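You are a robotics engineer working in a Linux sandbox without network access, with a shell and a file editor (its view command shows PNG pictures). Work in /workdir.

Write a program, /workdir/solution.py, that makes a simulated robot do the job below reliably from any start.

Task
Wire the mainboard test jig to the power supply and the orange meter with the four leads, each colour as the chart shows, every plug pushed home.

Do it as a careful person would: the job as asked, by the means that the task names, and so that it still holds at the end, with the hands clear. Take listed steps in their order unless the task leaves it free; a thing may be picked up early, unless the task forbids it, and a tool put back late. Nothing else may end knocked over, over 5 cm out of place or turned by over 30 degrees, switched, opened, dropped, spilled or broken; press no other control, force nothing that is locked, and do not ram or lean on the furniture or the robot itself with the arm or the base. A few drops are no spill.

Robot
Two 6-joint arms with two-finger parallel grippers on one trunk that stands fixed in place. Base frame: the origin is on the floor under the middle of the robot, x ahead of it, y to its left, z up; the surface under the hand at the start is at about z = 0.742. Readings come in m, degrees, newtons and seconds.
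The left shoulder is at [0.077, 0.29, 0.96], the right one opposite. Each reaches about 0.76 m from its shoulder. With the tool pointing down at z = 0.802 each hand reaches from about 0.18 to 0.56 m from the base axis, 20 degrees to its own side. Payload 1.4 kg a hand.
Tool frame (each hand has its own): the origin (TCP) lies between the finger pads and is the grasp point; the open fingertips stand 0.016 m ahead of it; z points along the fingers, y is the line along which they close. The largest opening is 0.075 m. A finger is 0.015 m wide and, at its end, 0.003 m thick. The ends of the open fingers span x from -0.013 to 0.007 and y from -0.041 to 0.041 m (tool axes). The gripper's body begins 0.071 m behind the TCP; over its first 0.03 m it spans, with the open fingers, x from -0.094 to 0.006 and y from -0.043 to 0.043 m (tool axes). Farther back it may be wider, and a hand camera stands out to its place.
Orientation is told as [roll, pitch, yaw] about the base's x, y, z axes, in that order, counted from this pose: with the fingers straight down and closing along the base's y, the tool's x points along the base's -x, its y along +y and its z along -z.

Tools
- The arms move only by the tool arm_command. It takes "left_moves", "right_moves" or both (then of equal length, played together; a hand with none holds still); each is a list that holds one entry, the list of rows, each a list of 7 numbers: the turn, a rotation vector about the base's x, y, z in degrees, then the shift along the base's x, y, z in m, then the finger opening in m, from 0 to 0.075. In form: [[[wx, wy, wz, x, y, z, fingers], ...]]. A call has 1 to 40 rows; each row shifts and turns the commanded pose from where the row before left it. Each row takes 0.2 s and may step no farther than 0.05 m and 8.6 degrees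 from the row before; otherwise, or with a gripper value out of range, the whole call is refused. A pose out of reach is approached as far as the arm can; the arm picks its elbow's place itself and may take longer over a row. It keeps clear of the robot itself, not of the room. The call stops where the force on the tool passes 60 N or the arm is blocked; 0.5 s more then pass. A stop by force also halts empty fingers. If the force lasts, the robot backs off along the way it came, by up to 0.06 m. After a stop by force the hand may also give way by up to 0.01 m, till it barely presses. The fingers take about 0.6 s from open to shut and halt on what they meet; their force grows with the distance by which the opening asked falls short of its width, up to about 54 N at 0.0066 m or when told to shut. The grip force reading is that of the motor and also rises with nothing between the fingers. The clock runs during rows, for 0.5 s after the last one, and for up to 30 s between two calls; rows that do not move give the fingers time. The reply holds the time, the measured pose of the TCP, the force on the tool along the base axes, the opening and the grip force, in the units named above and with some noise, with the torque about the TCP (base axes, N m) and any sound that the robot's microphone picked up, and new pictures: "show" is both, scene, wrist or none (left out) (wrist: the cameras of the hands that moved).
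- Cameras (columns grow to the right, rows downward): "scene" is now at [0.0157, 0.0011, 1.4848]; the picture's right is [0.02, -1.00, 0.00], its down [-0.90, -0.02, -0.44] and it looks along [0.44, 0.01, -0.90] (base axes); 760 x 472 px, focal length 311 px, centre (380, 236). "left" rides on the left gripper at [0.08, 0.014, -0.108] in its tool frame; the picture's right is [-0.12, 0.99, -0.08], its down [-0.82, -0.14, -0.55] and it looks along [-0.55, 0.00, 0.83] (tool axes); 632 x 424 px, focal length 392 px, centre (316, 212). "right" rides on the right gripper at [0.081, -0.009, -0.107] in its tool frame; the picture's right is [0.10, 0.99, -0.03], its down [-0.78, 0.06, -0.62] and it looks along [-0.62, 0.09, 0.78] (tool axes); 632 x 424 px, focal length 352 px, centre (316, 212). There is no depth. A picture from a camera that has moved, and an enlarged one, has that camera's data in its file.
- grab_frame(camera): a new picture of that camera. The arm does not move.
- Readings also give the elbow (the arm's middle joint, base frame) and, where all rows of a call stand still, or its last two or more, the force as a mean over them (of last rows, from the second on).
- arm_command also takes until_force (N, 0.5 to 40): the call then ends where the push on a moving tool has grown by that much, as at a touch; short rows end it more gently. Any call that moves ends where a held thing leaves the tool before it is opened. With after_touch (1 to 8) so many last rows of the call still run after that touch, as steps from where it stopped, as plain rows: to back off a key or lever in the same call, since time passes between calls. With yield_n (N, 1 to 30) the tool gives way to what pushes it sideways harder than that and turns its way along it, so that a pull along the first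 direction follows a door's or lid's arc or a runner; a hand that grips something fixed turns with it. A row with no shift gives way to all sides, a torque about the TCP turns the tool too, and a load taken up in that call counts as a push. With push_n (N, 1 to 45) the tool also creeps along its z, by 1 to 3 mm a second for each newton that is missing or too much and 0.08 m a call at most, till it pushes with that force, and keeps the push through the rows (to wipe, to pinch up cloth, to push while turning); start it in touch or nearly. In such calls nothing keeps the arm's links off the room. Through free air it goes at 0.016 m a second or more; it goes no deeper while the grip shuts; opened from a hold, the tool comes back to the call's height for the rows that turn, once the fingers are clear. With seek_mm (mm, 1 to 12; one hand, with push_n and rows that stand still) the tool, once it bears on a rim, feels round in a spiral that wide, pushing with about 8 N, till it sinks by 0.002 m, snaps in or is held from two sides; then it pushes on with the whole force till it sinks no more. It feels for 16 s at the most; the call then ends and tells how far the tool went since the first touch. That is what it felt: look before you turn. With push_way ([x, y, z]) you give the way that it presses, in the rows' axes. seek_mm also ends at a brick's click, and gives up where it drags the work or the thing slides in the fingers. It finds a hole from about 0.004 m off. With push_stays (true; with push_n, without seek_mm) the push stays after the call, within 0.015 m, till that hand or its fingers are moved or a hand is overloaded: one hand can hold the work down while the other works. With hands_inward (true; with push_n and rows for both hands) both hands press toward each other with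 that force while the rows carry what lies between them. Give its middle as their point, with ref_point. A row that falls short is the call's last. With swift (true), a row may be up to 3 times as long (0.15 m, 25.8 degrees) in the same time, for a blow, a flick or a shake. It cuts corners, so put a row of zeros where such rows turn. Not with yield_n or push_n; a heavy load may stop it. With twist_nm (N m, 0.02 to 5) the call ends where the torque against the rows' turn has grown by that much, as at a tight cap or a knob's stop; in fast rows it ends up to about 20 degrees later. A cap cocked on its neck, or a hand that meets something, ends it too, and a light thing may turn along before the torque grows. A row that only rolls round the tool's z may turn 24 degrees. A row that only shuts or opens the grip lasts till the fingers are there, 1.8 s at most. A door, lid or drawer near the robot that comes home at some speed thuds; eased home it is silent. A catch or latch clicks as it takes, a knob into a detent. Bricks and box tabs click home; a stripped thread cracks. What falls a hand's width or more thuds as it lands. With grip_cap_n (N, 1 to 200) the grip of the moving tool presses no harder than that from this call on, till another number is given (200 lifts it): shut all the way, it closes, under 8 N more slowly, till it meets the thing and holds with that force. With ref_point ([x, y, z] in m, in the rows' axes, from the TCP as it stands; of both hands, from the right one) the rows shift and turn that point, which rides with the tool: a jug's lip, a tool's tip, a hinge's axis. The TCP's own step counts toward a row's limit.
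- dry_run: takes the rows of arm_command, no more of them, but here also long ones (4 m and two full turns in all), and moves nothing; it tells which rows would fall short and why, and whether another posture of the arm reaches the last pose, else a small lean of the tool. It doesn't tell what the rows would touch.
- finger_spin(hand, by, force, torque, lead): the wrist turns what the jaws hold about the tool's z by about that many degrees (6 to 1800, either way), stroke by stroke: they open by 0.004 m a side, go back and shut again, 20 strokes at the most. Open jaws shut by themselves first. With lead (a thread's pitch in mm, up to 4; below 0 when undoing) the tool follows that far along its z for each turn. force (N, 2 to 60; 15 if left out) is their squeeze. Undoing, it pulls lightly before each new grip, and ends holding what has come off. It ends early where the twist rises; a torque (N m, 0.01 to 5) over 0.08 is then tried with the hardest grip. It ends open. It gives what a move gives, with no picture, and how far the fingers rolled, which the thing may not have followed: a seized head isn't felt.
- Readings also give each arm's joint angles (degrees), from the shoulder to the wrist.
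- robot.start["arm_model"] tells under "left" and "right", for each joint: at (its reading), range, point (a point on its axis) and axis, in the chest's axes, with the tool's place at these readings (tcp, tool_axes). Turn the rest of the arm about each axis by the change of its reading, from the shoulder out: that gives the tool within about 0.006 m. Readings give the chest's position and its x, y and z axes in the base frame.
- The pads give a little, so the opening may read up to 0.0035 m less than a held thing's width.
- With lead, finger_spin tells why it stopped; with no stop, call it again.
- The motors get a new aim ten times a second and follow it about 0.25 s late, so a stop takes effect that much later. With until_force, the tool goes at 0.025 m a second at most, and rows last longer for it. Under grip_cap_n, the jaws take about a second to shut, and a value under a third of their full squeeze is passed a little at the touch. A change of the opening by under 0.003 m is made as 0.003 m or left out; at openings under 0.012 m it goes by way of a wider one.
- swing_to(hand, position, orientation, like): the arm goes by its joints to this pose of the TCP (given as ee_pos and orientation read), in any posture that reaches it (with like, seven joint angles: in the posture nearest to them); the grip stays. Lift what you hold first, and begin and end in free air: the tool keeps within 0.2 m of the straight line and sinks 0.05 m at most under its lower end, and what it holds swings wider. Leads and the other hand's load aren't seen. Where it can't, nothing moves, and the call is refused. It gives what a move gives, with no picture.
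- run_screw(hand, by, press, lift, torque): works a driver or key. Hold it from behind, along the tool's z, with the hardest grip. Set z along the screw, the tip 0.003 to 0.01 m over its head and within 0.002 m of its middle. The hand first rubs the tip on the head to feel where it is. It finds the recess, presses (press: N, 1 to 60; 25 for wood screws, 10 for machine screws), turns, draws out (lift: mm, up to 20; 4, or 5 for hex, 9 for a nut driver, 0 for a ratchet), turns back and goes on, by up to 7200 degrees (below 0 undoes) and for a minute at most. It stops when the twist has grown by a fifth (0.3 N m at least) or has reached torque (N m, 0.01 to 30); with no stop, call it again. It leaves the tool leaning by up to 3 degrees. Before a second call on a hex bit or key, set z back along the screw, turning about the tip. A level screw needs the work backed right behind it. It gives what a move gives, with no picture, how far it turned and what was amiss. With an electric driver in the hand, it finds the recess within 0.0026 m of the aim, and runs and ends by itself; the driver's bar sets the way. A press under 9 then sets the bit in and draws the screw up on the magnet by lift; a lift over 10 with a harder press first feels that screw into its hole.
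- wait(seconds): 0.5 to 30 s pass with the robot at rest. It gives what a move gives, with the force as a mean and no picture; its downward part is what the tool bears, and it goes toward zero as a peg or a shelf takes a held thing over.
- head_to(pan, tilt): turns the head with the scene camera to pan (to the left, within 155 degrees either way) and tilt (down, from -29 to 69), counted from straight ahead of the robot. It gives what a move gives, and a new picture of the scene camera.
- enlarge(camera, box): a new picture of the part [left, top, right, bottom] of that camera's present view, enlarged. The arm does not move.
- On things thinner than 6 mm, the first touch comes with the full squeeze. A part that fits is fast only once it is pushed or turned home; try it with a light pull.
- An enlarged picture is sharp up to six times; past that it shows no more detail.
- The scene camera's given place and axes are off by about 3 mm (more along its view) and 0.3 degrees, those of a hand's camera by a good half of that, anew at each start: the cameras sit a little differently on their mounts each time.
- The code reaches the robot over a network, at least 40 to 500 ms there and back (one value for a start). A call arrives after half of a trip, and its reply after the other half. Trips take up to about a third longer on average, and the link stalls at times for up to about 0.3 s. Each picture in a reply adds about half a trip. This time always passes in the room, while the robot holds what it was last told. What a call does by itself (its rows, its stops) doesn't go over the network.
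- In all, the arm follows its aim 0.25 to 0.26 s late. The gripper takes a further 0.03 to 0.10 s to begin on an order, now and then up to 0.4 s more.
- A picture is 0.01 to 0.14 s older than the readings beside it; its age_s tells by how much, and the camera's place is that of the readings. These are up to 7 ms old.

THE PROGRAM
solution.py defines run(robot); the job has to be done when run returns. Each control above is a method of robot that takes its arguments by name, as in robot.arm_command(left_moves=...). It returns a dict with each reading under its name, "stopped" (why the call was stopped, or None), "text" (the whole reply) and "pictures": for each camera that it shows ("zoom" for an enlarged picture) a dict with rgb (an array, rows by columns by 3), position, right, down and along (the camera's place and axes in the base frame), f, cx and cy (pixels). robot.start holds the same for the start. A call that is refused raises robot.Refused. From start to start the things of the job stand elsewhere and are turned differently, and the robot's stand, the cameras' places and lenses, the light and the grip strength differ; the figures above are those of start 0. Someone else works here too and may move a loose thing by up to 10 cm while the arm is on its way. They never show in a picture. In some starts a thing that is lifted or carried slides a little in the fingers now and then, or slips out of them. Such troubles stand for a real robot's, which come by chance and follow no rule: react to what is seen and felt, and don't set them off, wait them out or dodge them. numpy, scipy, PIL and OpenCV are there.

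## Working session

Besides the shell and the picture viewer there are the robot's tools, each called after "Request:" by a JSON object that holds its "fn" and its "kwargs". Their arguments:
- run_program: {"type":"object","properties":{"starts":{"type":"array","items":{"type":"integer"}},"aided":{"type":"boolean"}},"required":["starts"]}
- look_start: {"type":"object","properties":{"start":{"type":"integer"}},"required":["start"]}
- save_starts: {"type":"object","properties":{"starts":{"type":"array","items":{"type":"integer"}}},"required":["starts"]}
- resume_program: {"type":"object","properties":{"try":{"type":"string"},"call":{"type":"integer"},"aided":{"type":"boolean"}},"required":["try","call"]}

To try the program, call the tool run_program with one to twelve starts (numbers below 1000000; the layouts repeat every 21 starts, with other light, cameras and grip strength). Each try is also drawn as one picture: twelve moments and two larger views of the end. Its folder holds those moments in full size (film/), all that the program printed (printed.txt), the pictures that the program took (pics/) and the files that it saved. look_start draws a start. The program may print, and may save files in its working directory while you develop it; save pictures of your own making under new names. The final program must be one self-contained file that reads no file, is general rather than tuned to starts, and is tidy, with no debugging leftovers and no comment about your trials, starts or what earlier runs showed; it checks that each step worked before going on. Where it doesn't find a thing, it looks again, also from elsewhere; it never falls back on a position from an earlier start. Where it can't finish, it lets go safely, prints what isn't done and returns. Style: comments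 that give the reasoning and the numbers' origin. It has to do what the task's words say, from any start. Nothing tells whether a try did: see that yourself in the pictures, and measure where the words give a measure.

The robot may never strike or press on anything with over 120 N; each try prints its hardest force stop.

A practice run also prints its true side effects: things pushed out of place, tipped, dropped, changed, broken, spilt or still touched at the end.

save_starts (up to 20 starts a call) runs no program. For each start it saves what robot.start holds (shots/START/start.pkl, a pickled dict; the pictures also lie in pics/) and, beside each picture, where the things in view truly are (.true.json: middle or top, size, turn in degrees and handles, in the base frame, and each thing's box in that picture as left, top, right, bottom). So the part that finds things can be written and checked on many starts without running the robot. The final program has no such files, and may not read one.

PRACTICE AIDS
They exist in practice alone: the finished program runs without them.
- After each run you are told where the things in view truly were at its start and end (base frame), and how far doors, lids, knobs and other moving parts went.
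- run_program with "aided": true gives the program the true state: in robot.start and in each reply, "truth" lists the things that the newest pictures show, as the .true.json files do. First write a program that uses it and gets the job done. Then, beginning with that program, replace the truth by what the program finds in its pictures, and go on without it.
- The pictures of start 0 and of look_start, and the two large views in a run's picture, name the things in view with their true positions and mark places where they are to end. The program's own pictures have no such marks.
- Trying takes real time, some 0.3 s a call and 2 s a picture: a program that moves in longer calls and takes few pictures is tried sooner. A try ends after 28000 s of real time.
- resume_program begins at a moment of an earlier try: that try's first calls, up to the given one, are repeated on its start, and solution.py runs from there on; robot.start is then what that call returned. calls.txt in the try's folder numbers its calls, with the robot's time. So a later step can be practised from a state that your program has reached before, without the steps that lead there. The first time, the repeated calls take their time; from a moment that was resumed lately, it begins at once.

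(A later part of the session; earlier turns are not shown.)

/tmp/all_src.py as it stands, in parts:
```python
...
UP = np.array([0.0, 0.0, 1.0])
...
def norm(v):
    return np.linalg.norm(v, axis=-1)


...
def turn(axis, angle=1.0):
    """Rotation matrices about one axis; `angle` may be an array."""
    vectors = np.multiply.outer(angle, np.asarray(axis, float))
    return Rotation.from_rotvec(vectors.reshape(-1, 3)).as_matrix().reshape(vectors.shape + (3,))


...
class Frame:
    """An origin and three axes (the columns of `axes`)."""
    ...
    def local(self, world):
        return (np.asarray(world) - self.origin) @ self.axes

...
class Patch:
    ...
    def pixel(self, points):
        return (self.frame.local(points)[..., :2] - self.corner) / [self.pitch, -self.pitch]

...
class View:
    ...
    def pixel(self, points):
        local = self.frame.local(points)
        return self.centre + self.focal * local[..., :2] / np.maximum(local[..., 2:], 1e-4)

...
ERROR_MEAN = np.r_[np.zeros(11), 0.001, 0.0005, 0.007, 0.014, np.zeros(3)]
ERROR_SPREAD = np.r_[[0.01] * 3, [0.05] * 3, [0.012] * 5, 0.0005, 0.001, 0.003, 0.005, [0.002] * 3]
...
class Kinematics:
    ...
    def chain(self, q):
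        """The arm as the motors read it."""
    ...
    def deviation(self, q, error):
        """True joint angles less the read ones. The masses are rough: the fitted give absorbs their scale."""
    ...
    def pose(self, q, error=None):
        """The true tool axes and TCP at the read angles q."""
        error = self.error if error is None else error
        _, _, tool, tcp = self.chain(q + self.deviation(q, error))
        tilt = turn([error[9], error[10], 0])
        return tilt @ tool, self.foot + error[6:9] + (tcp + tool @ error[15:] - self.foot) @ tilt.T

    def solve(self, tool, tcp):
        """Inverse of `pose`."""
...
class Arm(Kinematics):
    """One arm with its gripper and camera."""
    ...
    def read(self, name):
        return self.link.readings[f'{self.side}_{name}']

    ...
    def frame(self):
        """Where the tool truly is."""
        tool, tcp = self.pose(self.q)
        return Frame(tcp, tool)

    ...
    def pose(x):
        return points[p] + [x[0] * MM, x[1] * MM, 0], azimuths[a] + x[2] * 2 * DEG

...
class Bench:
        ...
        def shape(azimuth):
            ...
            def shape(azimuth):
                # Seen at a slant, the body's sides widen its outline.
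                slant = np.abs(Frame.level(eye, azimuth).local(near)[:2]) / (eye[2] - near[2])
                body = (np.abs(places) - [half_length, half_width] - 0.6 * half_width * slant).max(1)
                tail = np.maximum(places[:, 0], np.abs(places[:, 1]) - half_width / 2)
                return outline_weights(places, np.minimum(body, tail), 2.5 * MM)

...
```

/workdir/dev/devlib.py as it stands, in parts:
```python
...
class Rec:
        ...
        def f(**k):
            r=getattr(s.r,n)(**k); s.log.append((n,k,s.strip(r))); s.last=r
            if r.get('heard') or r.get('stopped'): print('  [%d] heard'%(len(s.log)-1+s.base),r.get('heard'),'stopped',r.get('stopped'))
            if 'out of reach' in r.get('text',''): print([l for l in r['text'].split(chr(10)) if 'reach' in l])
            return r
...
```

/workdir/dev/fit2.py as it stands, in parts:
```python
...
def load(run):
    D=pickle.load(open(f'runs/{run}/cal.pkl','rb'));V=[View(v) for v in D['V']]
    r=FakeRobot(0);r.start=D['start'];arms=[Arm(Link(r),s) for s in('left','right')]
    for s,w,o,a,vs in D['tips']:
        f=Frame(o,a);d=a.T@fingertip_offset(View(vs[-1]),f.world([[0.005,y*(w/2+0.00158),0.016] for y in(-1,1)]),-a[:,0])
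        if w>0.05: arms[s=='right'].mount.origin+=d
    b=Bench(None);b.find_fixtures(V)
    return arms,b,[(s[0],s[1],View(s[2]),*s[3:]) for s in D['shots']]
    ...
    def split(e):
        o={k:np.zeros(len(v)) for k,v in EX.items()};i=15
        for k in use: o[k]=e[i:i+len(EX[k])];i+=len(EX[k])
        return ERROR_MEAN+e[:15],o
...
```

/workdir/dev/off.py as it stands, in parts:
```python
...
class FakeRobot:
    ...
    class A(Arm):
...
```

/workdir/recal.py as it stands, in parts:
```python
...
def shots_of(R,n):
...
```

```bash
cd /workdir && cat dev/off.py; cat recal.py recal4.py; cat ins.py; cat surv.py; ls runs | tail -30
```

```text
import sys,json,glob,os,pickle,time
import numpy as np, cv2
np.set_printoptions(precision=4,suppress=True,linewidth=220)
_src=''.join(open(f).read() for f in sorted(glob.glob('/workdir/src/*.py')))
open('/tmp/all_src.py','w').write(_src)
exec(compile(_src,'/tmp/all_src.py','exec'))
def loadpic(f):
    p=json.load(open(f[:-4]+'.json')); p['rgb']=cv2.imread(f)[...,::-1].copy(); return p
def loadview(f): return View(loadpic(f))
def show(ims,cols=2,out='/workdir/view/a.png',s=1):
    ims=[i if i.ndim==3 else np.dstack([i]*3) for i in ims]
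    ims=[np.clip(i,0,255).astype(np.uint8) for i in ims]
    if s!=1: ims=[cv2.resize(i,None,fx=s,fy=s,interpolation=cv2.INTER_AREA if s<1 else cv2.INTER_CUBIC) for i in ims]
    h=max(i.shape[0] for i in ims);w=max(i.shape[1] for i in ims)
    ims=[np.pad(i,((0,h-i.shape[0]),(0,w-i.shape[1]),(0,0))) for i in ims]
    while len(ims)%cols: ims.append(ims[0]*0)
    cv2.imwrite(out,np.vstack([np.hstack(ims[i:i+cols]) for i in range(0,len(ims),cols)])[...,::-1])
def survey_data(n,run='020'):
    d=f'/workdir/runs/{run}_start{n}'
    Z=[loadview(f) for f in sorted(glob.glob(d+'/pics/*zoom.png'))]
    whole=loadview(sorted(glob.glob(d+'/pics/*scene.png'))[-1])
    log=pickle.load(open(d+'/log.pkl','rb'))
    return whole,Z,log[4][2]['truth']
def shot_truth(n):
    j=json.load(open(glob.glob(f'/workdir/shots/{n%21}/**/*scene*.true.json',recursive=True)[0])); return j if isinstance(j,list) else j.get('things',j)
def bench_of(n):
    whole,Z,truth=survey_data(n)
    b=Bench(None); b.height=np.median([t['foot_top_z'][0] for t in truth if 'plug' in t['name']])
    V=[whole]+Z; b.find_fixtures(V); b.wiring=b.read_chart(V); b.survey(V)
    return b,V,truth
def overlay(b):
    P=b.ground(); im=np.full(P.shape+(3,),200.0)
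    for c,m in b.maps.items(): im+=m[...,None]*(np.array(LEAD_COLOURS[c])*140-im)
    im=np.uint8(im)
    for p in b.plugs:
        a=P.pixel(p.middle).astype(int);e=P.pixel(p.middle+0.04*heading(p.azimuth)).astype(int)
        cv2.line(im,tuple(a),tuple(e),(0,160,0),2);cv2.putText(im,'%.2f'%p.score,tuple(a+[0,-15]),0,0.8,(150,0,150),2)
    return im
class FakeRobot:
    class Refused(Exception): pass
    def __init__(s,n): s.start=pickle.load(open(f'/workdir/shots/{n%21}/start.pkl','rb'))
def fake_arm(n,side):
    class A(Arm):
        fq=Arm.PARK
        @property
        def q(s): return s.fq
        def move(s,path,rest=0): s.path=path; s.fq=path[-1]
    return A(Link(FakeRobot(n)),side)
def scat(x,y,c=None,w=270,h=170,yr=None,line=False):
    im=np.full((h,w,3),255,np.uint8);x=np.asarray(x);y=np.asarray(y);y0,y1=(y.min(),y.max()) if yr is None else (np.median(y)-yr,np.median(y)+yr)
    P=np.c_[10+(w-20)*(x-x.min())/(np.ptp(x)+1e-9),h-14-(h-28)*(y-y0)/(y1-y0+1e-9)].astype(int)
    for i,p in enumerate(P): cv2.circle(im,tuple(p),3,(220,0,0) if c is None or c[i] else (0,0,220),-1)
    if line: cv2.polylines(im,[P.astype(np.int32)],False,(0,0,0))
    cv2.putText(im,'x %.2f..%.2f y %.2f..%.2f'%(x.min(),x.max(),y0,y1),(3,11),0,0.38,(0,0,0));im[-1]=0;im[:,-1]=0;return im
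def bench_any(n):
    if n!=10: return bench_of(n or 21)[0]
    V=[loadview(f) for f in sorted(glob.glob(f'/workdir/runs/021_start10/pics/*.png'))[3:12]]
    b=Bench(None);b.height=0.741;b.find_fixtures(V);b.wiring=b.read_chart(V);b.survey(V);return b
def benches():
    if not os.path.exists('/tmp/benches.pkl'):
        B=[bench_any(n) for n in range(11)]
        for b in B: b.views=None
        pickle.dump(B,open('/tmp/benches.pkl','wb'))
    return pickle.load(open('/tmp/benches.pkl','rb'))
import types
def load_job(path):
    m=types.ModuleType('solmod'); m.__dict__.update(globals()); sys.modules['solmod']=m
    return pickle.load(open(path,'rb'))
def sights(R):
    fs=sorted(glob.glob(R+"/pics/*.png"),key=lambda f:int(os.path.basename(f).split("_")[0]))
    return [(a,b) for a,b in zip(fs,fs[1:]) if ('left' in a or 'right' in a) and 'zoom' in b][4:]
def surveys(R):
    G=[];cur=None
    for f in sorted(glob.glob(R+'/pics/*.png'),key=lambda f:int(os.path.basename(f).split('_')[0])):
        if 'scene' in f: cur=[f]; G.append(cur)
        elif 'zoom' in f and cur is not None: cur.append(f)
        else: cur=None
    return [g for g in G if len(g)>2]
exec(open('/workdir/dev/off.py').read())
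def shots_of(R,n):
    c='/tmp/shots_%s.pkl'%os.path.basename(R)
    job=load_job(R+'/s0.pkl'); arms=[p.arm for p in job.pilots]
    G=surveys(R); b=Bench(None); b.find_fixtures([loadview(f) for f in G[0]])
    if os.path.exists(c): return arms,b,pickle.load(open(c,'rb'))
    scale, meter = b.scale, b.sockets['meter COM'].panel
    surfaces = [Patch(b.plane(scale * JIG_HEIGHT), (-0.135, 0.135), (-0.028, 0.014), 0.5 * MM),
                Patch(meter, (-0.035, 0.035), (-0.012, 0.118), 0.5 * MM),
                Patch(b.plane(scale * 35 * MM), (-0.105, 0.105), (0.03, 0.1), 0.5 * MM), b.chart]
    views=[loadview(f) for f in G[2]]; refs=[features(views,p) for p in surfaces]
    fs=sorted(glob.glob(R+'/pics/*.png'),key=lambda f:int(os.path.basename(f).split('_')[0]))
    fs=fs[fs.index(G[2][-1])+1:fs.index(G[3][0])]
    log=pickle.load(open(R+'/log.pkl','rb')); grabs=[i for i,l in enumerate(log) if l[0]=='grab_frame'][4:4+len(fs)]
    shots=[]
    for f,i in zip(fs,grabs):
        index=int('right' in f); arm=arms[index]; r=log[i][2] if 'left_ee_pos' in log[i][2] else log[i-1][2]; arm.link.readings=r
        view=loadview(f); pixels, places = zip(*[match(view, *s) for s in zip(surfaces, refs)])
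        shots.append((index,arm.q,view,np.vstack(pixels),np.vstack(places),np.repeat(range(4),[len(p) for p in pixels])))
    pickle.dump(shots,open(c,'wb')); return arms,b,shots
if __name__=='__main__':
    R=sys.argv[1]; arms,b,shots=shots_of(R,0)
    h=b.height; fit_errors(arms,b,shots); st=(b.height-h)/(h-b.eye[2])
    for index,q,view,pixels,places,surface in shots:
        m=view.pixel(places+(places-b.eye)*st)-pixels
        print(index,np.degrees(q).round(),np.bincount(surface,minlength=4),[np.median(m[surface==s],0).round(1).tolist() for s in set(surface)])
exec(open('/workdir/recal.py').read().split('if __name__')[0])
R=sys.argv[1]; arms,b,shots=shots_of(R,0); shots=shots[:28]
st,own,si,up=0.0042,[0.0002,0.0003,-0.0053],0.0012,-0.008
for index,arm in enumerate(arms[:1]):
    S=[s for s in shots if s[0]==index]; Q=np.array([s[1] for s in S]); D=np.diff(Q,axis=0,prepend=[Arm.PARK])
    e=np.zeros(18); e[11:15]=1; M=arm.deviation(Q,e)
    for i,(_,q,view,pixels,places,surface) in enumerate(S):
        if not len(pixels): continue
        sl=(surface==3)*(b.chart.frame.local(places)[:,:2]@[si,up]-0.2*up); P=places+(places-b.eye)*(st+np.r_[0,own][surface]+sl)[:,None]
        def f(x):
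            _,_,tool,tcp=arm.chain(q+x); view.frame=Frame(tcp,tool)@arm.mount; return np.r_[(view.pixel(P)-pixels).ravel(),x*20]
        r=least_squares(f,np.zeros(6),loss='soft_l1')
        d=np.degrees(r.x); print(np.degrees(q).round(),d.round(1),'sum %.1f'%d[1:4].sum(),'M',M[i,1:5].round(1),'D',np.degrees(D[i]).round(),'%.1f'%np.median(np.abs(r.fun)))
import sys,re,glob,os
import numpy as np
# compact view of a run's output: insertion traces are folded into one line each
for R in sys.argv[1:]:
    print('==',R); cur=[]
    def flush():
        global cur
        if not cur: return
        out='';prev=None
        for a,f,d,p,F in cur:
            kind='t' if f==0 else 's' if f==2.5 else 'u' if f==1.5 else 'p'
            if kind!=prev: out+=' |'+kind+(('(%.0f)'%p[1]) if kind=='s' else ('(%.1f,%.1f)'%(a[1],a[2])) if kind=='p' else ('F%d/%d'%(-last[4][0],last[1])) if kind=='u' else '')
            out+=' %.1f'%p[0] if kind=='s' else ' %.0f'%p[0]; prev=kind; last=(a,f,d,p,F)
        print('    ',out[:int(os.environ.get('W',260))]); cur=[]
    for l in open(R+'/printed.txt'):
        if l.startswith('    press'):
            v=[float(x) for x in re.findall(r'-?\d+\.?\d*',l)]
            cur.append((v[:3],v[3],v[4],v[5:8],v[8:11])); continue
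        if 'heard snap stopped None' in l: continue
        if re.match(r'\s*$|mount|cal|  touch|   task|  dangle|    rolls',l): continue
        flush()
        if l.startswith('  grip'): print('   g%.1f'%(float(l.split()[1])*1e3),end='')
        elif l.startswith('  ring'): print(' r'+l.split()[2]+l[l.rindex('['):-1].replace('  ',' '),end='')
        elif l.startswith('KEPT'): print(' <'+l.split()[1]+'@'+l.split()[4]+'> ',end='')
        else: print(l.rstrip().replace('array','')[:200])
    flush()
exec(open('/workdir/dev/off.py').read())
# usage: surv.py RUN steps(comma) [scale] [cols]
R=sys.argv[1]; steps=[int(x) for x in sys.argv[2].split(',')]; s=float(sys.argv[3]) if len(sys.argv)>3 else 0.5
G=surveys(R); n=len(glob.glob(R+'/s*.pkl')); first=min(int(os.path.basename(f)[1:-4]) for f in glob.glob(R+'/s*.pkl')); G=G[-n:]
ims=[]
for k in steps:
    b=load_job(R+'/s%d.pkl'%k).bench; P=b.ground(); im=rectify([loadview(f) for f in G[k-first]],P)
    for p in b.plugs:
        cv2.circle(im,tuple(P.pixel(p.middle+0.04*heading(p.azimuth)).astype(int)),5,(0,255,0) if p.score else (255,0,255),-1)
    cv2.putText(im,'s%d'%k,(10,100),0,1.5,(255,0,255),3); ims.append(im[50:])
show(ims,int(sys.argv[4]) if len(sys.argv)>4 else 2,s=s)
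032_start7
033_start5
034_start5
035_start5
036_start5
037_start5
038_start5
039_start5
040_start5
041_start5
042_start5
043_start5
044_start5
045_start5
046_start5
047_start5
048_start21
048_start28
048_start29
049_start29
050_start29
051_start22
051_start23
051_start24
051_start25
051_start26
051_start27
051_start30
051_start31
051_start50
```

```bash
cd /workdir && ls /tmp/shots_* ; ls -d runs/*/s0.pkl; python3 recal4.py runs/051_start30; grep -h -A2 '^cal' runs/051_*/printed.txt | grep -v KEPT | cut -c1-330; grep -h '^mount' runs/051_*/printed.txt
```

```text
/tmp/shots_051_start30.pkl
runs/029_start3/s0.pkl
runs/030_start0/s0.pkl
runs/030_start1/s0.pkl
runs/030_start4/s0.pkl
runs/030_start6/s0.pkl
runs/030_start8/s0.pkl
runs/032_start0/s0.pkl
runs/032_start5/s0.pkl
runs/032_start7/s0.pkl
runs/048_start21/s0.pkl
runs/048_start28/s0.pkl
runs/048_start29/s0.pkl
runs/051_start22/s0.pkl
runs/051_start24/s0.pkl
runs/051_start25/s0.pkl
runs/051_start26/s0.pkl
runs/051_start27/s0.pkl
runs/051_start30/s0.pkl
runs/051_start31/s0.pkl
runs/051_start50/s0.pkl
[ -43.   33.  113.  -26.  -17. -100.] [ 2.1  3.2 -3.5  4.1  1.5  3.2] sum 3.7 M [8.7 4.2 1.4 0.1] D [ -43.   61.   53. -114.  -17. -100.] 0.3
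[-47.  65.  20.  66. -16. -80.] [  1.1  10.3 -17.8  11.9   0.2   2.3] sum 4.4 M [13.2  5.8  0.8  0.1] D [ -4.  32. -92.  91.   1.  19.] 0.3
[-35.  49.  61.  30.  26. -79.] [ 1.1  4.6 -6.9  7.4  0.   2.6] sum 5.1 M [11.9  5.7  1.  -0.3] D [ 12. -17.  41. -36.  41.   1.] 0.2
[-53.  45.  73.  23. -39. -51.] [ 2.   3.6 -3.6  3.1  0.6  3.7] sum 3.0 M [11.2  5.4  0.9  0.3] D [-17.  -4.  12.  -7. -65.  29.] 0.3
[-30.  69.  16.  68.  30. -28.] [  0.5   8.5 -14.3  10.8  -0.2   1.3] sum 5.0 M [13.3  5.6  0.6 -0.3] D [ 29.  -1. -16.  48.  33.   4.] 0.3
[-41.  45.  72.  17.  16.  -2.] [ 1.7  4.1 -5.6  6.8  0.3  2.8] sum 5.3 M [11.3  5.6  1.1 -0.1] D [-11. -24.  56. -51. -14.  26.] 0.2
[-51.  58.  38.  59. -32.  15.] [ 1.8  5.3 -7.7  5.9 -0.2  3. ] sum 3.5 M [12.5  5.6  0.5  0.3] D [-11.  13. -34.  42. -48.  17.] 0.2
[-21.  63.  17.  84.  23.  43.] [  0.5   8.2 -13.6  10.2  -0.2   1. ] sum 4.8 M [12.6  5.4  0.4 -0.2] D [ 30.   5. -22.  25.  55.  28.] 0.3
[-58.  44.  90.   2. -46.  68.] [ 2.3  3.1 -2.6  1.6  0.9  4.9] sum 2.0 M [10.3  4.6  0.9  0.4] D [  2. -20.  44. -13. -44.  23.] 0.2
[-50.  62.  26.  62.  -4.  86.] [  1.5  10.3 -18.4  12.9  -0.3   2.7] sum 4.9 M [13.1  5.9  0.8  0.1] D [  8.  18. -64.  60.  41.  18.] 0.3
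[-31.  39.  77.  30.   7.  87.] [ 1.5  4.3 -6.4  6.8 -0.1  2.4] sum 4.8 M [10.6  5.5  0.9  0. ] D [ 19. -22.  51. -32.  11.   1.] 0.2
[-28.  33. 119. -33.  10.  90.] [ 1.7  2.5 -4.5  6.6  0.9  2.7] sum 4.6 M [ 8.3  3.8  1.4 -0. ] D [  3.  -6.  42. -63.   4.   3.] 0.3
cal 1.1033839757946942 -0.0019606104301421044 [ 0.0008 -0.0004 -0.0025  0.0007  0.005 ] [-0.2 -0.9 -0.8  1.5 -0.1  0.5  1.2 -0.1 -0.5 -0.6 -0.7  1.5 -0.2  1.7 -0.6  0.7  0.2 -1.5 -1.9  0.5 -0.4 -0.1 -0.9 -0.1 -0.6 -0.3 -0.  -0.1 -0.9 -0.8 -0.9  0.5  0.5  1.1  0.2 -0.1 -0.2  0.3 -0.1 -0.1  0.   0.1]
   task jig 19 V [-0.32 -0.09] 135 covered 0.0 crowd 8 0.3
--
cal 1.2201012724477582 0.015726419752585947 [-0.0001  0.0006 -0.0038  0.0036  0.0049] [-0.1 -0.2 -0.5  0.6  0.3 -0.1  1.4  0.7 -1.   0.7 -0.6 -1.4  1.  -1.3 -0.5  1.5 -0.3 -2.4  1.1  1.3 -1.5  0.6  1.2  0.2  1.   0.6 -0.8 -0.  -0.6 -2.3  0.9  0.8 -0.2  1.5 -0.1 -1.3  1.3 -0.   0.2 -0.2  0.2  0.1]
   task jig 19 V [-0.23 -0.2 ] 80 covered 0.5 crowd 0 2.9
--
cal 1.2770700435203897 -0.010295744087048394 [-0.0033 -0.0003 -0.0015 -0.0037 -0.0021] [-1.   1.   0.6  0.3 -1.1  0.9  0.5 -0.6 -0.3 -1.2 -2.6 -0.3 -0.2 -1.1  2.   1.1 -0.1 -1.3 -0.3  2.  -1.6  0.1 -0.1 -1.1  0.1  0.1  0.3 -0.4 -1.3 -1.8  0.4  0.6 -0.2  1.1 -0.2 -0.7 -0.9 -1.1 -0.1 -0.1 -0.2 -0. ]
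   task jig 19 V [ 0.18 -0.11] 319 covered 0.5 crowd 0 2.8
--
cal 1.2119766904212959 -0.006569784138410388 [ 0.0023  0.0002 -0.0013  0.0003  0.0028] [ 1.   1.3  0.8  0.6  0.7  0.4  1.1 -0.3 -0.  -0.8 -1.7 -0.2 -0.1 -1.3  1.7  1.   0.1 -1.8  1.3  0.5 -0.6  1.   0.4 -0.   1.2 -0.7 -0.3  0.5 -1.6 -0.1  0.4  1.9 -0.1  0.9  0.1 -0.8 -0.5  0.8  0.1 -0.1  0.   0.1]
   task jig 19 V [ 0.24 -0.1 ] 288 covered 0.7 crowd 44 5.1
--
cal 1.0403188167671682 0.010499774085837982 [ 0.0015 -0.     -0.0007  0.002   0.0015] [ 0.3  0.3  1.3  0.1  0.  -0.9  0.1  0.3  0.1  0.2 -1.7 -0.2 -1.  -1.1  1.   1.  -0.2 -1.3  0.1  0.7  0.4 -1.8  0.1 -0.5 -1.3  0.1  0.9  0.8 -0.8  1.4  0.6  2.1 -1.9  0.8 -0.3 -0.5  0.9  0.5 -0.  -0.   0.1  0. ]
   task jig 19 V [ 0.09 -0.07] 286 covered 0.0 crowd 0 0.0
--
cal 2.200927231274367 0.004159655988867858 [ 0.0002  0.0003 -0.0053  0.0012 -0.0081] [ 0.2  2.8  0.3  1.8 -0.2  0.5  1.3 -0.  -0.5 -2.3 -2.4  3.1 -4.5 -5.9 -1.5  0.8  0.5  0.2 -0.1 -0.5  0.3 -1.  -0.5  0.7 -0.3 -0.5 -0.1 -0.2 -0.5 -1.  -0.3 -0.6 -0.4  1.1 -0.2 -1.2  0.3  0.1  0.1 -0.3  0.1 -0.2]
   task jig 19 V [ 0.1  -0.08] 208 covered 0.0 crowd 44 1.5
--
cal 0.8480995673696101 0.007214256225451721 [0.0018 0.0004 0.0013 0.0015 0.0054] [ 0.8  0.7  0.6  0.2  0.7  0.7  0.2 -0.  -0.5  1.  -1.7 -1.3  0.  -1.5 -0.2  0.6  0.1 -1.  -0.6 -0.8  0.7 -0.8 -0.2  0.3 -0.7 -0.2 -0.4  0.2 -0.8  0.2 -0.1  0.5  0.8  0.8 -0.2 -1.3  0.6  0.6  0.1  0.1  0.1  0.1]
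   task jig 19 V [ 0.15 -0.05] 320 covered 0.0 crowd 0 0.0
--
cal 1.2264396952242145 -0.005300425355028619 [ 0.0001 -0.0008 -0.0015  0.0014  0.003 ] [ 0.5 -1.2  0.6  0.2  0.2  0.4 -0.1  0.  -0.4  0.6 -0.6 -0.1 -0.1  1.1 -1.5  0.9  0.  -0.6  0.2 -0.7  0.7  1.   0.4 -0.2  0.3  0.3 -1.2  0.6 -1.6 -0.6 -0.4 -1.8  1.6  0.2  0.3  0.5 -0.4  0.  -0.3 -0.1  0.1  0.1]
   task jig 19 V [ 0.2  -0.17] 317 covered 0.6 crowd 0 3.3
mount [-1.137   0.0276  2.6248]
mount [-0.3225  0.6914 -0.4806]
mount [ 2.6988  0.3356 -0.8855]
mount [-2.0764  2.1935  3.2568]
mount [-0.9245 -1.1341  1.6972]
mount [-1.2888  1.6828  3.1998]
mount [-0.3856 -0.7135  0.6419]
mount [-0.1473  0.9272  0.7413]
mount [-2.3443  1.4716  1.5309]
mount [-4.2461  0.5053  4.5288]
mount [-2.6803 -0.1247  5.2359]
mount [-2.4755  0.1442  5.2118]
mount [-3.5751 -0.0027  3.2939]
mount [0.1169 0.6729 1.9078]
mount [-0.1559 -1.964   2.0681]
mount [-0.5045 -0.0239  2.7812]
mount [-0.5566  0.0158  2.9105]
mount [-1.3143  0.1648  1.3683]
```

```bash
cd /workdir && cat > cal_all.py <<'EOF'
exec(open('/workdir/recal.py').read().split('if __name__')[0])
out={}
for R in sorted(glob.glob('runs/*/s0.pkl')):
    R=os.path.dirname(R)
    try:
        arms,b,shots=shots_of(R,0)
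        print(R,len(shots),np.bincount([s[0] for s in shots if len(s[3])]),flush=True)
    except Exception as e: print(R,'ERR',repr(e)[:100])
EOF
time python3 cal_all.py
```

```text
runs/029_start3 30 [15 14]
runs/030_start0 30 [15 14]
runs/030_start1 30 [14 14]
runs/030_start4 30 [16 14]
runs/030_start6 30 [16 14]
runs/030_start8 30 [16 13]
runs/032_start0 30 [15 14]
runs/032_start5 30 [14 14]
runs/032_start7 30 [16 14]
runs/048_start21 30 [16 12]
runs/048_start28 30 [16 14]
runs/048_start29 30 [16 14]
runs/051_start22 30 [16 14]
runs/051_start24 30 [15 14]
runs/051_start25 30 [16 14]
runs/051_start26 30 [15 14]
runs/051_start27 30 [16 14]
runs/051_start30 30 [14 14]
runs/051_start31 30 [15 14]
runs/051_start50 30 [15 13]
real	3m4.225s
user	3m17.905s
sys	0m11.033s
```

```bash
cd /workdir && cat > cal_lin.py <<'EOF'
exec(open('/workdir/recal.py').read().split('if __name__')[0])
out={}
for R in sorted(glob.glob('runs/*/s0.pkl')):
    R=os.path.dirname(R)
    arms,bench,shots=shots_of(R,0); shots=shots[:28]
    spread = np.r_[ERROR_SPREAD, ERROR_SPREAD, 0.012, 0.003, 0.003, 0.02, 0.02, 0.05]
    def unpack(x):
        x = x * spread
        return ERROR_MEAN + x[:-6].reshape(2, -1), x[-6:]
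    def misses(x,tw=np.zeros(6),fr=None):
        errors, (stretch, *own, sideways, upward) = unpack(x)
        poses = [arm.pose(np.array([shot[1] for shot in shots]), error) for arm, error in zip(arms, errors)]
        result = []
        for i, (index, _, view, pixels, places, surface) in enumerate(shots):
            slopes = (surface == 3) * (bench.chart.frame.local(places)[:, :2] @ [sideways, upward] - 0.2 * upward)
            places = places + (places - bench.eye) * (stretch + np.r_[0, own][surface] + slopes)[:, None]
            F = Frame(poses[index][1][i], poses[index][0][i]) @ arms[index].mount
            if fr is not None: fr.append(F.origin)
            view.frame=Frame(F.origin+tw[3:],turn(tw[:3])@F.axes)
            result.append(view.pixel(places) - pixels)
        return np.vstack(result)
    share = np.concatenate([np.full(len(shot[3]), 10 / (len(shot[3]) + 20)) for shot in shots])
    x = np.zeros(len(spread))
    for tolerance in (50, 8, 5):
        weights = np.sqrt(share / (1 + (norm(misses(x)) / tolerance) ** 2))[:, None]
        x = least_squares(lambda x: np.r_[(weights * misses(x)).ravel(), x], x, method='lm', ftol=1e-4).x
    fr=[]; r=misses(x,fr=fr)
    J=np.stack([(misses(x+1e-3*e)-r)/1e-3 for e in np.eye(len(x))],-1)
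    T=np.stack([(misses(x,1e-5*e)-r)/1e-5 for e in np.eye(6)],-1)
    sid=np.concatenate([np.full(len(s[3]),i) for i,s in enumerate(shots)])
    Q=np.array([s[1] for s in shots]); A=np.array([s[0] for s in shots])
    e=np.zeros(18); e[11:15]=1
    ch=[arms[a].chain(q) for a,q in zip(A,Q)]
    out[R]=dict(r=r,J=J,T=T,w=weights,x=x,sid=sid,Q=Q,A=A,cam=np.array(fr),joints=np.array([c.joints for c in ch]),axes=np.array([c.axes for c in ch]),tool=np.array([c.tool for c in ch]),tcp=np.array([c.tcp for c in ch]),
      M=np.array([arms[a].deviation(q,e) for a,q in zip(A,Q)]),pix=np.vstack([s[3]-s[2].centre for s in shots]),foc=np.array([s[2].focal for s in shots]),surf=np.concatenate([s[5] for s in shots]))
    print(R,[round(np.median(norm(r[A[sid]==a])),2) for a in (0,1)],[(a.lengths*1e3).round(1).tolist()+[round(a.shoulder*1e3,1)]+(a.hand*1e3).round(1).tolist()+(a.foot*1e3).round(1).tolist() for a in arms],flush=True)
pickle.dump(out,open('/tmp/cal_lin.pkl','wb'))
EOF
time python3 cal_lin.py 2>&1 | sed 's/np.float64//g'
```

```text
runs/029_start3 [(1.0), (1.21)] [[264.0, 252.3, 74.0, (20.0), 44.0, -0.0, 166.3, 60.1, 300.0, 960.0], [264.0, 252.3, 74.1, (20.0), 43.9, -0.0, 166.3, 59.9, -300.0, 960.0]]
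runs/030_start0 [(1.66), (0.65)] [[264.0, 252.2, 74.0, (20.0), 44.0, -0.0, 166.3, 59.8, 300.2, 960.0], [264.0, 252.3, 74.0, (20.0), 44.0, -0.0, 166.3, 59.8, -299.8, 960.0]]
runs/030_start1 [(1.21), (0.78)] [[264.0, 252.2, 74.0, (20.0), 43.9, -0.0, 166.3, 59.7, 300.0, 960.0], [264.0, 252.3, 73.9, (20.0), 44.1, -0.0, 166.3, 59.7, -300.0, 960.0]]
runs/030_start4 [(1.62), (0.77)] [[264.0, 252.3, 74.0, (20.0), 44.0, -0.0, 166.3, 60.0, 300.0, 960.1], [264.0, 252.2, 74.0, (20.0), 44.0, -0.0, 166.3, 59.6, -300.0, 960.1]]
runs/030_start6 [(0.91), (1.71)] [[264.0, 252.3, 74.0, (20.0), 44.0, -0.0, 166.3, 60.2, 300.0, 960.1], [264.0, 252.2, 74.0, (20.0), 44.0, -0.0, 166.3, 60.0, -300.0, 960.1]]
runs/030_start8 [(0.85), (1.35)] [[264.0, 252.3, 74.0, (20.0), 44.0, -0.0, 166.3, 60.2, 300.0, 960.1], [264.0, 252.2, 74.0, (20.0), 44.0, -0.0, 166.3, 60.0, -300.0, 960.1]]
runs/032_start0 [(1.7), (1.17)] [[264.0, 252.2, 74.0, (20.0), 44.0, -0.0, 166.3, 59.8, 300.2, 960.0], [264.0, 252.3, 74.0, (20.0), 44.0, -0.0, 166.3, 59.8, -299.8, 960.0]]
runs/032_start5 [(1.29), (1.61)] [[264.0, 252.2, 74.0, (20.0), 44.0, -0.0, 166.4, 60.2, 300.1, 960.1], [264.0, 252.2, 74.0, (20.0), 44.0, -0.0, 166.3, 60.0, -299.9, 960.1]]
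runs/032_start7 [(1.44), (1.01)] [[264.0, 252.2, 74.0, (20.0), 44.0, -0.0, 166.4, 60.1, 300.1, 960.0], [264.0, 252.2, 74.1, (20.0), 44.0, -0.0, 166.3, 60.1, -299.9, 960.0]]
runs/048_start21 [(1.67), (1.03)] [[264.0, 252.3, 74.0, (20.0), 43.9, -0.0, 166.3, 59.9, 299.9, 959.9], [264.0, 252.3, 74.0, (20.0), 44.0, -0.0, 166.3, 59.9, -300.1, 959.9]]
runs/048_start28 [(1.26), (0.96)] [[264.0, 252.3, 74.0, (19.9), 44.0, -0.0, 166.2, 59.9, 299.9, 959.8], [264.0, 252.2, 73.9, (20.0), 44.0, -0.0, 166.4, 59.9, -300.1, 959.8]]
runs/048_start29 [(1.19), (2.23)] [[264.0, 252.2, 74.0, (20.0), 44.0, -0.0, 166.4, 60.2, 300.1, 960.1], [264.0, 252.2, 74.0, (20.0), 44.0, -0.0, 166.4, 60.0, -299.9, 960.1]]
runs/051_start22 [(1.39), (1.02)] [[264.0, 252.3, 74.0, (20.0), 44.0, -0.0, 166.4, 60.1, 299.9, 959.9], [264.0, 252.2, 74.0, (20.1), 44.1, -0.0, 166.3, 60.1, -300.1, 959.9]]
runs/051_start24 [(1.13), (1.56)] [[264.0, 252.2, 74.0, (20.0), 44.0, -0.0, 166.4, 60.2, 299.9, 959.9], [264.0, 252.3, 74.0, (20.0), 44.0, -0.0, 166.3, 60.0, -300.1, 959.9]]
runs/051_start25 [(1.64), (0.83)] [[264.0, 252.2, 74.0, (20.0), 44.0, -0.0, 166.3, 60.2, 300.0, 960.1], [264.0, 252.2, 74.1, (20.0), 44.0, -0.0, 166.3, 60.0, -300.0, 960.1]]
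runs/051_start26 [(1.52), (1.05)] [[264.0, 252.3, 73.9, (20.0), 44.0, -0.0, 166.3, 60.2, 300.2, 960.0], [264.0, 252.2, 74.0, (20.0), 44.0, -0.0, 166.3, 60.0, -299.8, 960.0]]
runs/051_start27 [(0.81), (1.41)] [[264.0, 252.2, 74.0, (20.0), 44.0, -0.0, 166.4, 60.1, 300.1, 960.1], [264.0, 252.3, 74.0, (20.0), 44.0, -0.0, 166.3, 59.9, -299.9, 960.1]]
runs/051_start30 [(3.84), (1.48)] [[264.0, 252.2, 74.0, (20.0), 44.1, -0.0, 166.3, 60.4, 300.0, 959.9], [264.1, 252.2, 74.0, (20.0), 44.0, -0.0, 166.3, 60.0, -300.0, 959.9]]
runs/051_start31 [(0.95), (0.75)] [[264.0, 252.2, 74.0, (20.0), 43.9, -0.0, 166.3, 59.9, 299.9, 960.0], [264.0, 252.2, 74.0, (20.0), 44.0, -0.0, 166.3, 59.9, -300.1, 960.0]]
runs/051_start50 [(1.11), (1.4)] [[264.0, 252.2, 74.0, (20.0), 44.0, -0.0, 166.3, 60.1, 299.9, 959.7], [264.0, 252.2, 74.0, (20.0), 44.0, -0.0, 166.2, 59.9, -300.1, 959.7]]
real	1m15.677s
user	1m13.613s
sys	0m2.377s
```

```bash
cd /workdir && cat > cal_sel.py <<'EOF'
exec(open('/workdir/dev/off.py').read())
D=pickle.load(open('/tmp/cal_lin.pkl','rb'))
def cands(d):
    Q,M,cam=d['Q'],d['M'],d['cam']; C={}
    dq=np.diff(Q,axis=0,prepend=[Arm.PARK]); dq[np.argmax(d['A']==1)]=Q[np.argmax(d['A']==1)]-Arm.PARK
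    def rot(ax,p): return np.c_[ax,np.cross(ax,cam-p)]
    def tr(ax): return np.c_[0*ax,ax]
    pit=np.cumsum(Q[:,1:4],1); Rz=turn(UP,Q[:,0])
    L=[Rz]+[Rz@turn([0,1,0],pit[:,i]) for i in range(3)]; L.append(L[-1]@turn([1,0,0],Q[:,4])); L.append(d['tool'])
    for j in range(6):
        t=rot(d['axes'][:,j],d['joints'][:,j])
        C['gain%d'%j]=[t*Q[:,j,None]*0.02]
        C['sincos%d'%j]=[t*np.sin(Q[:,j,None])*0.02,t*np.cos(Q[:,j,None])*0.02]
        C['sincos2_%d'%j]=[t*np.sin(2*Q[:,j,None])*0.01,t*np.cos(2*Q[:,j,None])*0.01]
        C['dir%d'%j]=[t*np.sign(dq[:,j,None])*0.003]
        if 0<j<5: C['signM%d'%j]=[t*np.tanh(M[:,j,None]/0.05)*0.005]; C['M%d'%j]=[t*M[:,j,None]/np.abs(M[:,j]).max()*0.02]
        for k in range(6):
            if k!=j: C['cross%d<-%d'%(j,k)]=[t*Q[:,k,None]*0.02]
        for a in range(3):
            C['link%d rot%s'%(j,'xyz'[a])]=[rot(L[j][...,a],d['joints'][:,min(j+1,5)])*0.02]
            C['link%d tr%s'%(j,'xyz'[a])]=[tr(L[j][...,a])*0.004]
            com=d['tcp']+d['tool']@[-0.035,0,-0.105]
            m=(np.cross(UP,com-d['joints'][:,min(j+1,5)])*L[j][...,a]).sum(1,keepdims=True)
            C['link%d bend%s'%(j,'xyz'[a])]=[rot(L[j][...,a],d['joints'][:,min(j+1,5)])*0.02*m/(np.abs(m).max()+1e-3)]
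    C['camrot']=[rot(d['tool'][...,a],cam)*0.004 for a in range(3)]
    C['camtr']=[tr(d['tool'][...,a])*0.003 for a in range(3)]
    C['handrot']=[rot(d['tool'][...,a],d['tcp'])*0.03 for a in range(3)]
    C['worldrot@tcp']=[rot(np.eye(3)[a]+0*cam,d['tcp'])*0.03 for a in range(3)]
    C['worldrot@wrist']=[rot(np.eye(3)[a]+0*cam,d['joints'][:,4])*0.03 for a in range(3)]
    out={}
    for n,ts in C.items():
        cols=[]
        for t in ts:
            c=np.einsum('nij,nj->ni',d['T'],t[d['sid']])
            cols+=[(c*d['w']*(d['A'][d['sid']]==a)[:,None]).ravel() for a in (0,1)]
        out[n]=np.array(cols).T
    r2=(norm(d['pix'])/d['foc'][d['sid']])[:,None]**2
    for n,c in (('focal',d['pix']*0.01),('k1',d['pix']*r2*0.03)):
        out[n]=np.array([(c*d['w']*(d['A'][d['sid']]==a)[:,None]).ravel() for a in (0,1)]).T
    return out
for d in D.values():
    d['C']=cands(d); d['Jw']=(d['J']*d['w'][...,None]).reshape(-1,len(d['x'])); d['y']=(d['r']*d['w']).ravel()-d['Jw']@d['x']
def fit(d,names):
    J=np.hstack([d['Jw']]+[d['C'][n] for n in names]); H=J.T@J+np.eye(J.shape[1]); x=-np.linalg.solve(H,J.T@d['y']); r=d['y']+J@x
    return r@r+x@x+np.linalg.slogdet(H)[1],x,r.reshape(-1,2)/d['w']
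if __name__=='__main__':
    chosen=sys.argv[1:]
    for it in range(7):
        base=np.array([fit(d,chosen)[0] for d in D.values()])
        print('chosen',chosen,'cost',base.mean().round(),'median px',np.round([np.median(norm(fit(d,chosen)[2])) for d in D.values()],1))
        g={n:base-np.array([fit(d,chosen+[n])[0] for d in D.values()]) for n in d['C'] if n not in chosen}
        o=sorted(g,key=lambda n:-g[n].mean())
        print('   ',[(n,int(g[n].mean()),int(np.median(g[n]))) for n in o[:6]]); chosen.append(o[0])
EOF
time python3 cal_sel.py
```

```text
chosen [] cost 863.0 median px [1.1 1.1 0.9 1.1 1.1 1.1 1.4 1.4 1.3 1.4 1.1 1.6 1.2 1.3 1.3 1.2 1.1 2.2 0.9 1.2]
    [('dir0', 100, 82), ('cross0<-1', 58, 24), ('worldrot@wrist', 54, 26), ('sincos2_0', 53, 44), ('link1 rotz', 48, 7), ('cross0<-2', 47, 10)]
chosen ['dir0'] cost 762.0 median px [0.8 1.1 0.8 1.  1.  1.  0.9 1.  1.  0.8 1.  1.3 1.1 1.1 1.  1.  1.  2.1 0.7 1.1]
    [('cross0<-1', 43, 9), ('worldrot@wrist', 41, 11), ('sincos2_0', 38, 28), ('link1 rotz', 36, 0), ('cross4<-1', 35, 18), ('cross0<-2', 34, 2)]
chosen ['dir0', 'cross0<-1'] cost 718.0 median px [0.8 1.  0.6 1.  1.  1.  0.9 1.  0.9 0.8 0.9 1.3 1.1 1.1 1.  1.  1.  1.8 0.7 1. ]
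    [('sincos2_0', 34, 27), ('sincos0', 24, 15), ('worldrot@wrist', 23, 1), ('worldrot@tcp', 19, 1), ('link1 rotz', 16, 0), ('sincos2_2', 15, -1)]
chosen ['dir0', 'cross0<-1', 'sincos2_0'] cost 683.0 median px [0.8 0.9 0.6 0.9 0.9 0.8 0.9 0.9 0.8 0.7 0.8 1.2 1.  1.  0.9 0.9 1.  1.6 0.7 0.9]
    [('worldrot@wrist', 16, -5), ('sincos2_2', 15, -2), ('worldrot@tcp', 14, 1), ('link1 rotz', 13, 0), ('dir1', 9, 3), ('link2 try', 9, -1)]
chosen ['dir0', 'cross0<-1', 'sincos2_0', 'worldrot@wrist'] cost 667.0 median px [0.7 0.9 0.6 0.8 0.8 0.7 0.9 0.9 0.8 0.7 0.8 1.1 1.  1.  0.9 0.8 0.8 1.2 0.6 0.9]
    [('sincos2_2', 14, -3), ('dir1', 10, 3), ('link4 try', 8, -3), ('link2 bendx', 7, 0), ('sincos2_1', 7, 2), ('link5 bendx', 7, 4)]
chosen ['dir0', 'cross0<-1', 'sincos2_0', 'worldrot@wrist', 'sincos2_2'] cost 653.0 median px [0.6 0.8 0.5 0.8 0.7 0.7 0.9 0.7 0.7 0.7 0.8 1.1 1.  1.  0.9 0.7 0.8 1.  0.6 0.8]
    [('sincos2', 10, 0), ('dir4', 7, 3), ('dir1', 7, 4), ('link4 try', 7, -2), ('cross1<-2', 7, 0), ('link1 trz', 7, 2)]
chosen ['dir0', 'cross0<-1', 'sincos2_0', 'worldrot@wrist', 'sincos2_2', 'sincos2'] cost 642.0 median px [0.6 0.8 0.5 0.8 0.7 0.6 0.9 0.6 0.7 0.7 0.7 1.1 0.9 1.  0.8 0.7 0.8 0.9 0.5 0.8]
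    [('dir1', 7, 3), ('link1 trz', 7, 2), ('dir4', 7, 4), ('link4 try', 6, -3), ('link5 bendx', 6, 3), ('link5 bendy', 5, 3)]
real	0m15.126s
user	0m22.260s
sys	0m0.240s
```

```bash
cd /workdir && cat > cal_sel2.py <<'EOF'
exec(open('/workdir/cal_sel.py').read().split('if __name__')[0])
for R,d in D.items():
    chosen=sys.argv[1:]; s=''
    for it in range(4):
        base=fit(d,chosen)[0]
        g={n:base-fit(d,chosen+[n])[0] for n in d['C'] if n not in chosen}
        o=sorted(g,key=lambda n:-g[n]); chosen.append(o[0]); x=fit(d,chosen)[1]
        s+=' | %s %d %s'%(o[0],g[o[0]],x[-d['C'][o[0]].shape[1]:].round(1))
        if '51_start30' in R: print('      ',[(n,int(g[n])) for n in o[:8]])
    print(R[5:],s)
EOF
python3 cal_sel2.py
```

```text
029_start3  | dir0 196 [-0.8 -0.7] | dir2 18 [0.  0.6] | dir1 9 [-0.6 -0.1] | dir4 7 [ 0.2 -0.6]
030_start0  | cross3<-5 60 [-0.2 -0. ] | dir4 92 [-1.3  0.4] | link1 bendz 35 [0.3 0.2] | cross0<-5 49 [0.1 0. ]
030_start1  | cross0<-2 158 [-0.2  0.1] | sincos2_2 8 [-0.3 -0.2  0.1 -0.1] | link1 trz 5 [-0.6  0.2] | link3 roty 4 [ 0.9 -1.2]
030_start4  | dir0 78 [-0.5  0.1] | camrot 47 [ 1.4  0.3  1.7  0.5 -0.1 -0.1] | dir4 23 [-0.7 -0.4] | dir1 18 [-0.3 -0.2]
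030_start6  | worldrot@wrist 130 [-0.1  0.2 -0.4 -0.5 -0.1 -0.3] | dir0 60 [-0.6 -0.5] | dir1 37 [-0.   0.8] | link5 bendx 5 [-0.   0.2]
030_start8  | dir2 96 [0.1 1.7] | dir0 51 [-0.4 -0.2] | cross3<-2 47 [ 0.  -0.6] | sincos2_4 28 [-0.4  0.3  0.1  0.4]
032_start0  | dir0 223 [-0.9 -0.5] | link1 rotz 102 [-1.1 -0.2] | cross0<-5 66 [ 0.2 -0. ] | sincos4 27 [-0.5 -0.1  2.  -0.5]
032_start5  | dir0 195 [-0.8 -0.5] | sincos2_2 154 [-0.2 -0.8 -0.2  0.3] | sincos3 46 [ 0.2  0.5 -0.3 -0.5] | sincos0 19 [-0.3  0.2  0.5  0.7]
032_start7  | dir0 96 [-0.4 -0.2] | link1 rotx 25 [-0.  -0.2] | sincos2_0 39 [-2.2 -0.2  0.5  0.1] | dir2 17 [0.3 0.1]
048_start21  | dir0 171 [-0.8 -0.6] | cross0<-1 128 [ 0.5 -0. ] | sincos2_0 112 [-1.6  0.2  0.6  0.1] | link2 bendx 43 [-0.9 -0.1]
048_start28  | link1 bendz 38 [0.5 0.1] | link2 rotz 38 [-0.1 -0.1] | sincos2_0 26 [-1.6  0.1 -0.2 -0.2] | link3 trx 14 [-1.3 -0. ]
048_start29  | worldrot@wrist 124 [ 0.4  0.4 -0.4 -0.9  0.2  0.1] | dir4 90 [ 0.5 -1.4] | sincos2_2 83 [-0.  -0.8 -0.  -0.1] | link1 rotz 77 [-0.3  0.5]
051_start22  | dir0 144 [-0.8 -0.2] | link2 rotx 67 [ 0.3 -0.1] | link2 bendz 27 [ 0.  -0.5] | link2 trz 27 [-0.3  0.9]
051_start24  | dir0 87 [-0.5 -0.6] | sincos2_2 49 [-0.1 -0.5 -0.1 -0.1] | sincos2_0 60 [0.1 0.5 0.5 0.2] | camrot 28 [ 1.4  1.   0.7  1.3 -0.1 -0.2]
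051_start25  | dir4 155 [ 1.7 -0.5] | sincos2_4 96 [-0.9 -0.2  1.1 -0.2] | link5 bendx 38 [-0.2  0.3] | dir0 4 [-0.2 -0.2]
051_start26  | worldrot@wrist 100 [-0.3 -0.1 -1.  -0.4  0.   0.1] | dir0 69 [-0.5  0.1] | sincos0 33 [-0.5  0.3  0.8  0.5] | link4 try 16 [-0.5 -0.3]
051_start27  | worldrot@wrist 67 [-0.   0.8 -0.2 -1.4  0.1 -0. ] | worldrot@tcp 23 [ 0.1 -0.7 -0.1 -1.1  0.2  0.3] | cross1<-5 27 [0.  0.1] | dir4 26 [0.7 0.5]
       [('link1 rotz', 449), ('cross0<-1', 394), ('link1 rotx', 329), ('worldrot@wrist', 300), ('cross0<-2', 300), ('sincos2_0', 291), ('cross4<-1', 289), ('cross0<-3', 238)]
       [('link2 bendx', 262), ('sincos2_0', 209), ('worldrot@wrist', 192), ('worldrot@tcp', 184), ('link2 bendz', 133), ('sincos2_4', 127), ('sincos0', 116), ('sincos4', 115)]
       [('sincos2_2', 106), ('cross3<-1', 91), ('worldrot@wrist', 90), ('worldrot@tcp', 73), ('cross3<-2', 70), ('sincos2_0', 66), ('sincos3', 66), ('sincos2_3', 63)]
       [('cross3<-2', 92), ('sincos3', 86), ('cross3<-1', 80), ('gain3', 79), ('M3', 71), ('link2 bendy', 70), ('sincos2', 53), ('sincos2_0', 52)]
051_start30  | link1 rotz 449 [ 1.4 -0.4] | link2 bendx 262 [ 1.1 -0.3] | sincos2_2 106 [-1.   0.3 -0.2  0.2] | cross3<-2 92 [-1.  0.]
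051_start31  | dir0 106 [-0.6 -0.7] | link3 trz 12 [ 0.9 -0.5] | worldrot@wrist 5 [-0.3 -0.1 -0.7  0.2  0.1 -0. ] | link3 roty 1 [-0.6 -0.9]
051_start50  | sincos2_0 74 [ 1.  -0.4 -1.1  0.1] | link2 bendx 63 [0.1 0.5] | link1 rotz 23 [-0.3 -0.3] | signM4 29 [-0.6  1.1]
```

```bash
cd /workdir && cat > cal_sel3.py <<'EOF'
exec(open('/workdir/cal_sel.py').read().split('if __name__')[0])
def add(d,n,ts):
    cols=[]
    for t in ts:
        c=np.einsum('nij,nj->ni',d['T'],t[d['sid']])
        cols+=[(c*d['w']*(d['A'][d['sid']]==a)[:,None]).ravel() for a in (0,1)]
    d['C'][n]=np.array(cols).T
dirs=['dir%d'%j for j in range(6)]
def test(name,f):
    g=[]
    for d in D.values():
        def rot(ax,p): return np.c_[ax+0*d['cam'],np.cross(ax,d['cam']-p)]
        jt=[rot(d['axes'][:,j],d['joints'][:,j]) for j in range(6)]
        add(d,name,f(d,jt,rot)); g.append(fit(d,base)[0]-fit(d,base+[name])[0])
    print('%-22s'%name,int(np.mean(g)),int(np.median(g)),np.int32(g))
if __name__=='__main__':
  base=dirs
  for k in (1,1.5,2,3,4,5,6,8,10,14,20):
    for a in (0.003,0.01,0.03):
        if a*k<0.08: test('harm %g %g'%(k,a),lambda d,jt,rot:[jt[j]*a*f(k*d['Q'][:,j,None]) for j in range(6) for f in (np.sin,np.cos)])
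  for n in ('rot','tr','bend'):
    for d in D.values(): d['C']['all'+n]=np.hstack([v for k,v in d['C'].items() if k.startswith('link') and ' '+n in k])*0.5
    g=[fit(d,base)[0]-fit(d,base+['all'+n])[0] for d in D.values()]; print('%-22s'%n,int(np.mean(g)),int(np.median(g)),np.int32(g))
EOF
python3 cal_sel3.py
```

```text
harm 1 0.003           42 28 [ 13  15  46  28  32  39  21 112  16  18  13 100  21  45  42  66  29 172   2  18]
harm 1 0.01            54 29 [ -6  10  35  25  56  34  23 159   2  30   0 160  21  50  67  75  25 308 -18  29]
harm 1 0.03            23 -3 [-49 -16  -5 -13  36  -2  -3 131 -35   2 -38 142  -7  13  40  35  -8 308 -60   3]
harm 1.5 0.003         61 45 [ 10  15  44  39  51  46  34 163  18  40  20 152  46  62  70  86  47 244   1  32]
harm 1.5 0.01          55 36 [-21   3  19  18  46  25  25 171  -2  50   0 163  52  46  66  66  42 330 -27  30]
harm 1.5 0.03          14 -2 [-69 -33 -27 -26   6 -15 -12 128 -44  14 -43 122  14   1  23  19   1 314 -74  -7]
harm 2 0.003           71 52 [  5  17  38  45  57  48  42 177  22  62  25 177  73  67  80  93  68 287   0  46]
harm 2 0.01            52 32 [-33   2   6  15  28  21  21 153  -3  55  -1 161  70  37  56  60  51 353 -39  35]
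harm 2 0.03            6 -15 [-83 -41 -42 -33 -19 -24 -23 104 -49  10 -49 115  26 -10   9  11   5 330 -89  -7]
harm 3 0.003           82 62 [  6  42  34  36  61  63  44 170  31  81  29 201  91  53  79  97  91 368 -11  67]
harm 3 0.01            46 24 [-40  27  -8  -9  21  21   5 130  -2  46 -10 168  57   8  41  54  53 397 -60  34]
harm 4 0.003           88 70 [ -3  65  19  26  74  74  48 113  36  95  37 222 110  56  67  85 107 462 -20  81]
harm 4 0.01            47 27 [-54  54 -27 -22  29  26   5  68  -6  57  -4 189  68   8  20  38  63 473 -71  40]
harm 5 0.003           101 71 [-12  74  33  21 141  68  46 176  35 116  44 296 136  47  64  75 139 474 -29  87]
harm 5 0.01            58 20 [-64  41 -15 -29 105  16   1 128 -13  76   0 269  97  -2  14  25  93 459 -82  40]
harm 6 0.003           111 73 [ -6  86  21  27 151  74  67 165  33 134  36 365 171  45  69  73 148 498 -19  85]
harm 6 0.01            66 25 [-59  46 -27 -23 112  22  27 117 -18  92 -12 326 134  -1  18  23 105 473 -72  36]
harm 8 0.003           106 54 [ -4 214  17  26  87  43  39 171  46 152   5 333 162 -14  62  84  23 596   4  84]
harm 10 0.003          102 42 [-11 178  21  42 115  38  17 157  34 154  -1 302 126  41  40  98  96 545   0  43]
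harm 14 0.003          92 65 [ -5 129   4  46 179  90 108  42  31 169  90 289 145  84  37  27  30 319  -7  33]
harm 20 0.003          90 72 [-27 157   4  38 103  38  95 134  10 117  67 249 214  17   3  76 101 385 -20  37]
rot                    78 41 [-22  19  30  73  97   6  87  33  35 174   5 208 124  54  47  59  35 556 -56  -7]
tr                     48 39 [ -9  40  39  29  76  32  55  78  28  15  19  69  63  47  13  50  54 247   0  16]
bend                   40 27 [-30  56 -20  11   2 -10   9  26   0  29  43 113  38  37  81  39  27 339 -15  21]
```

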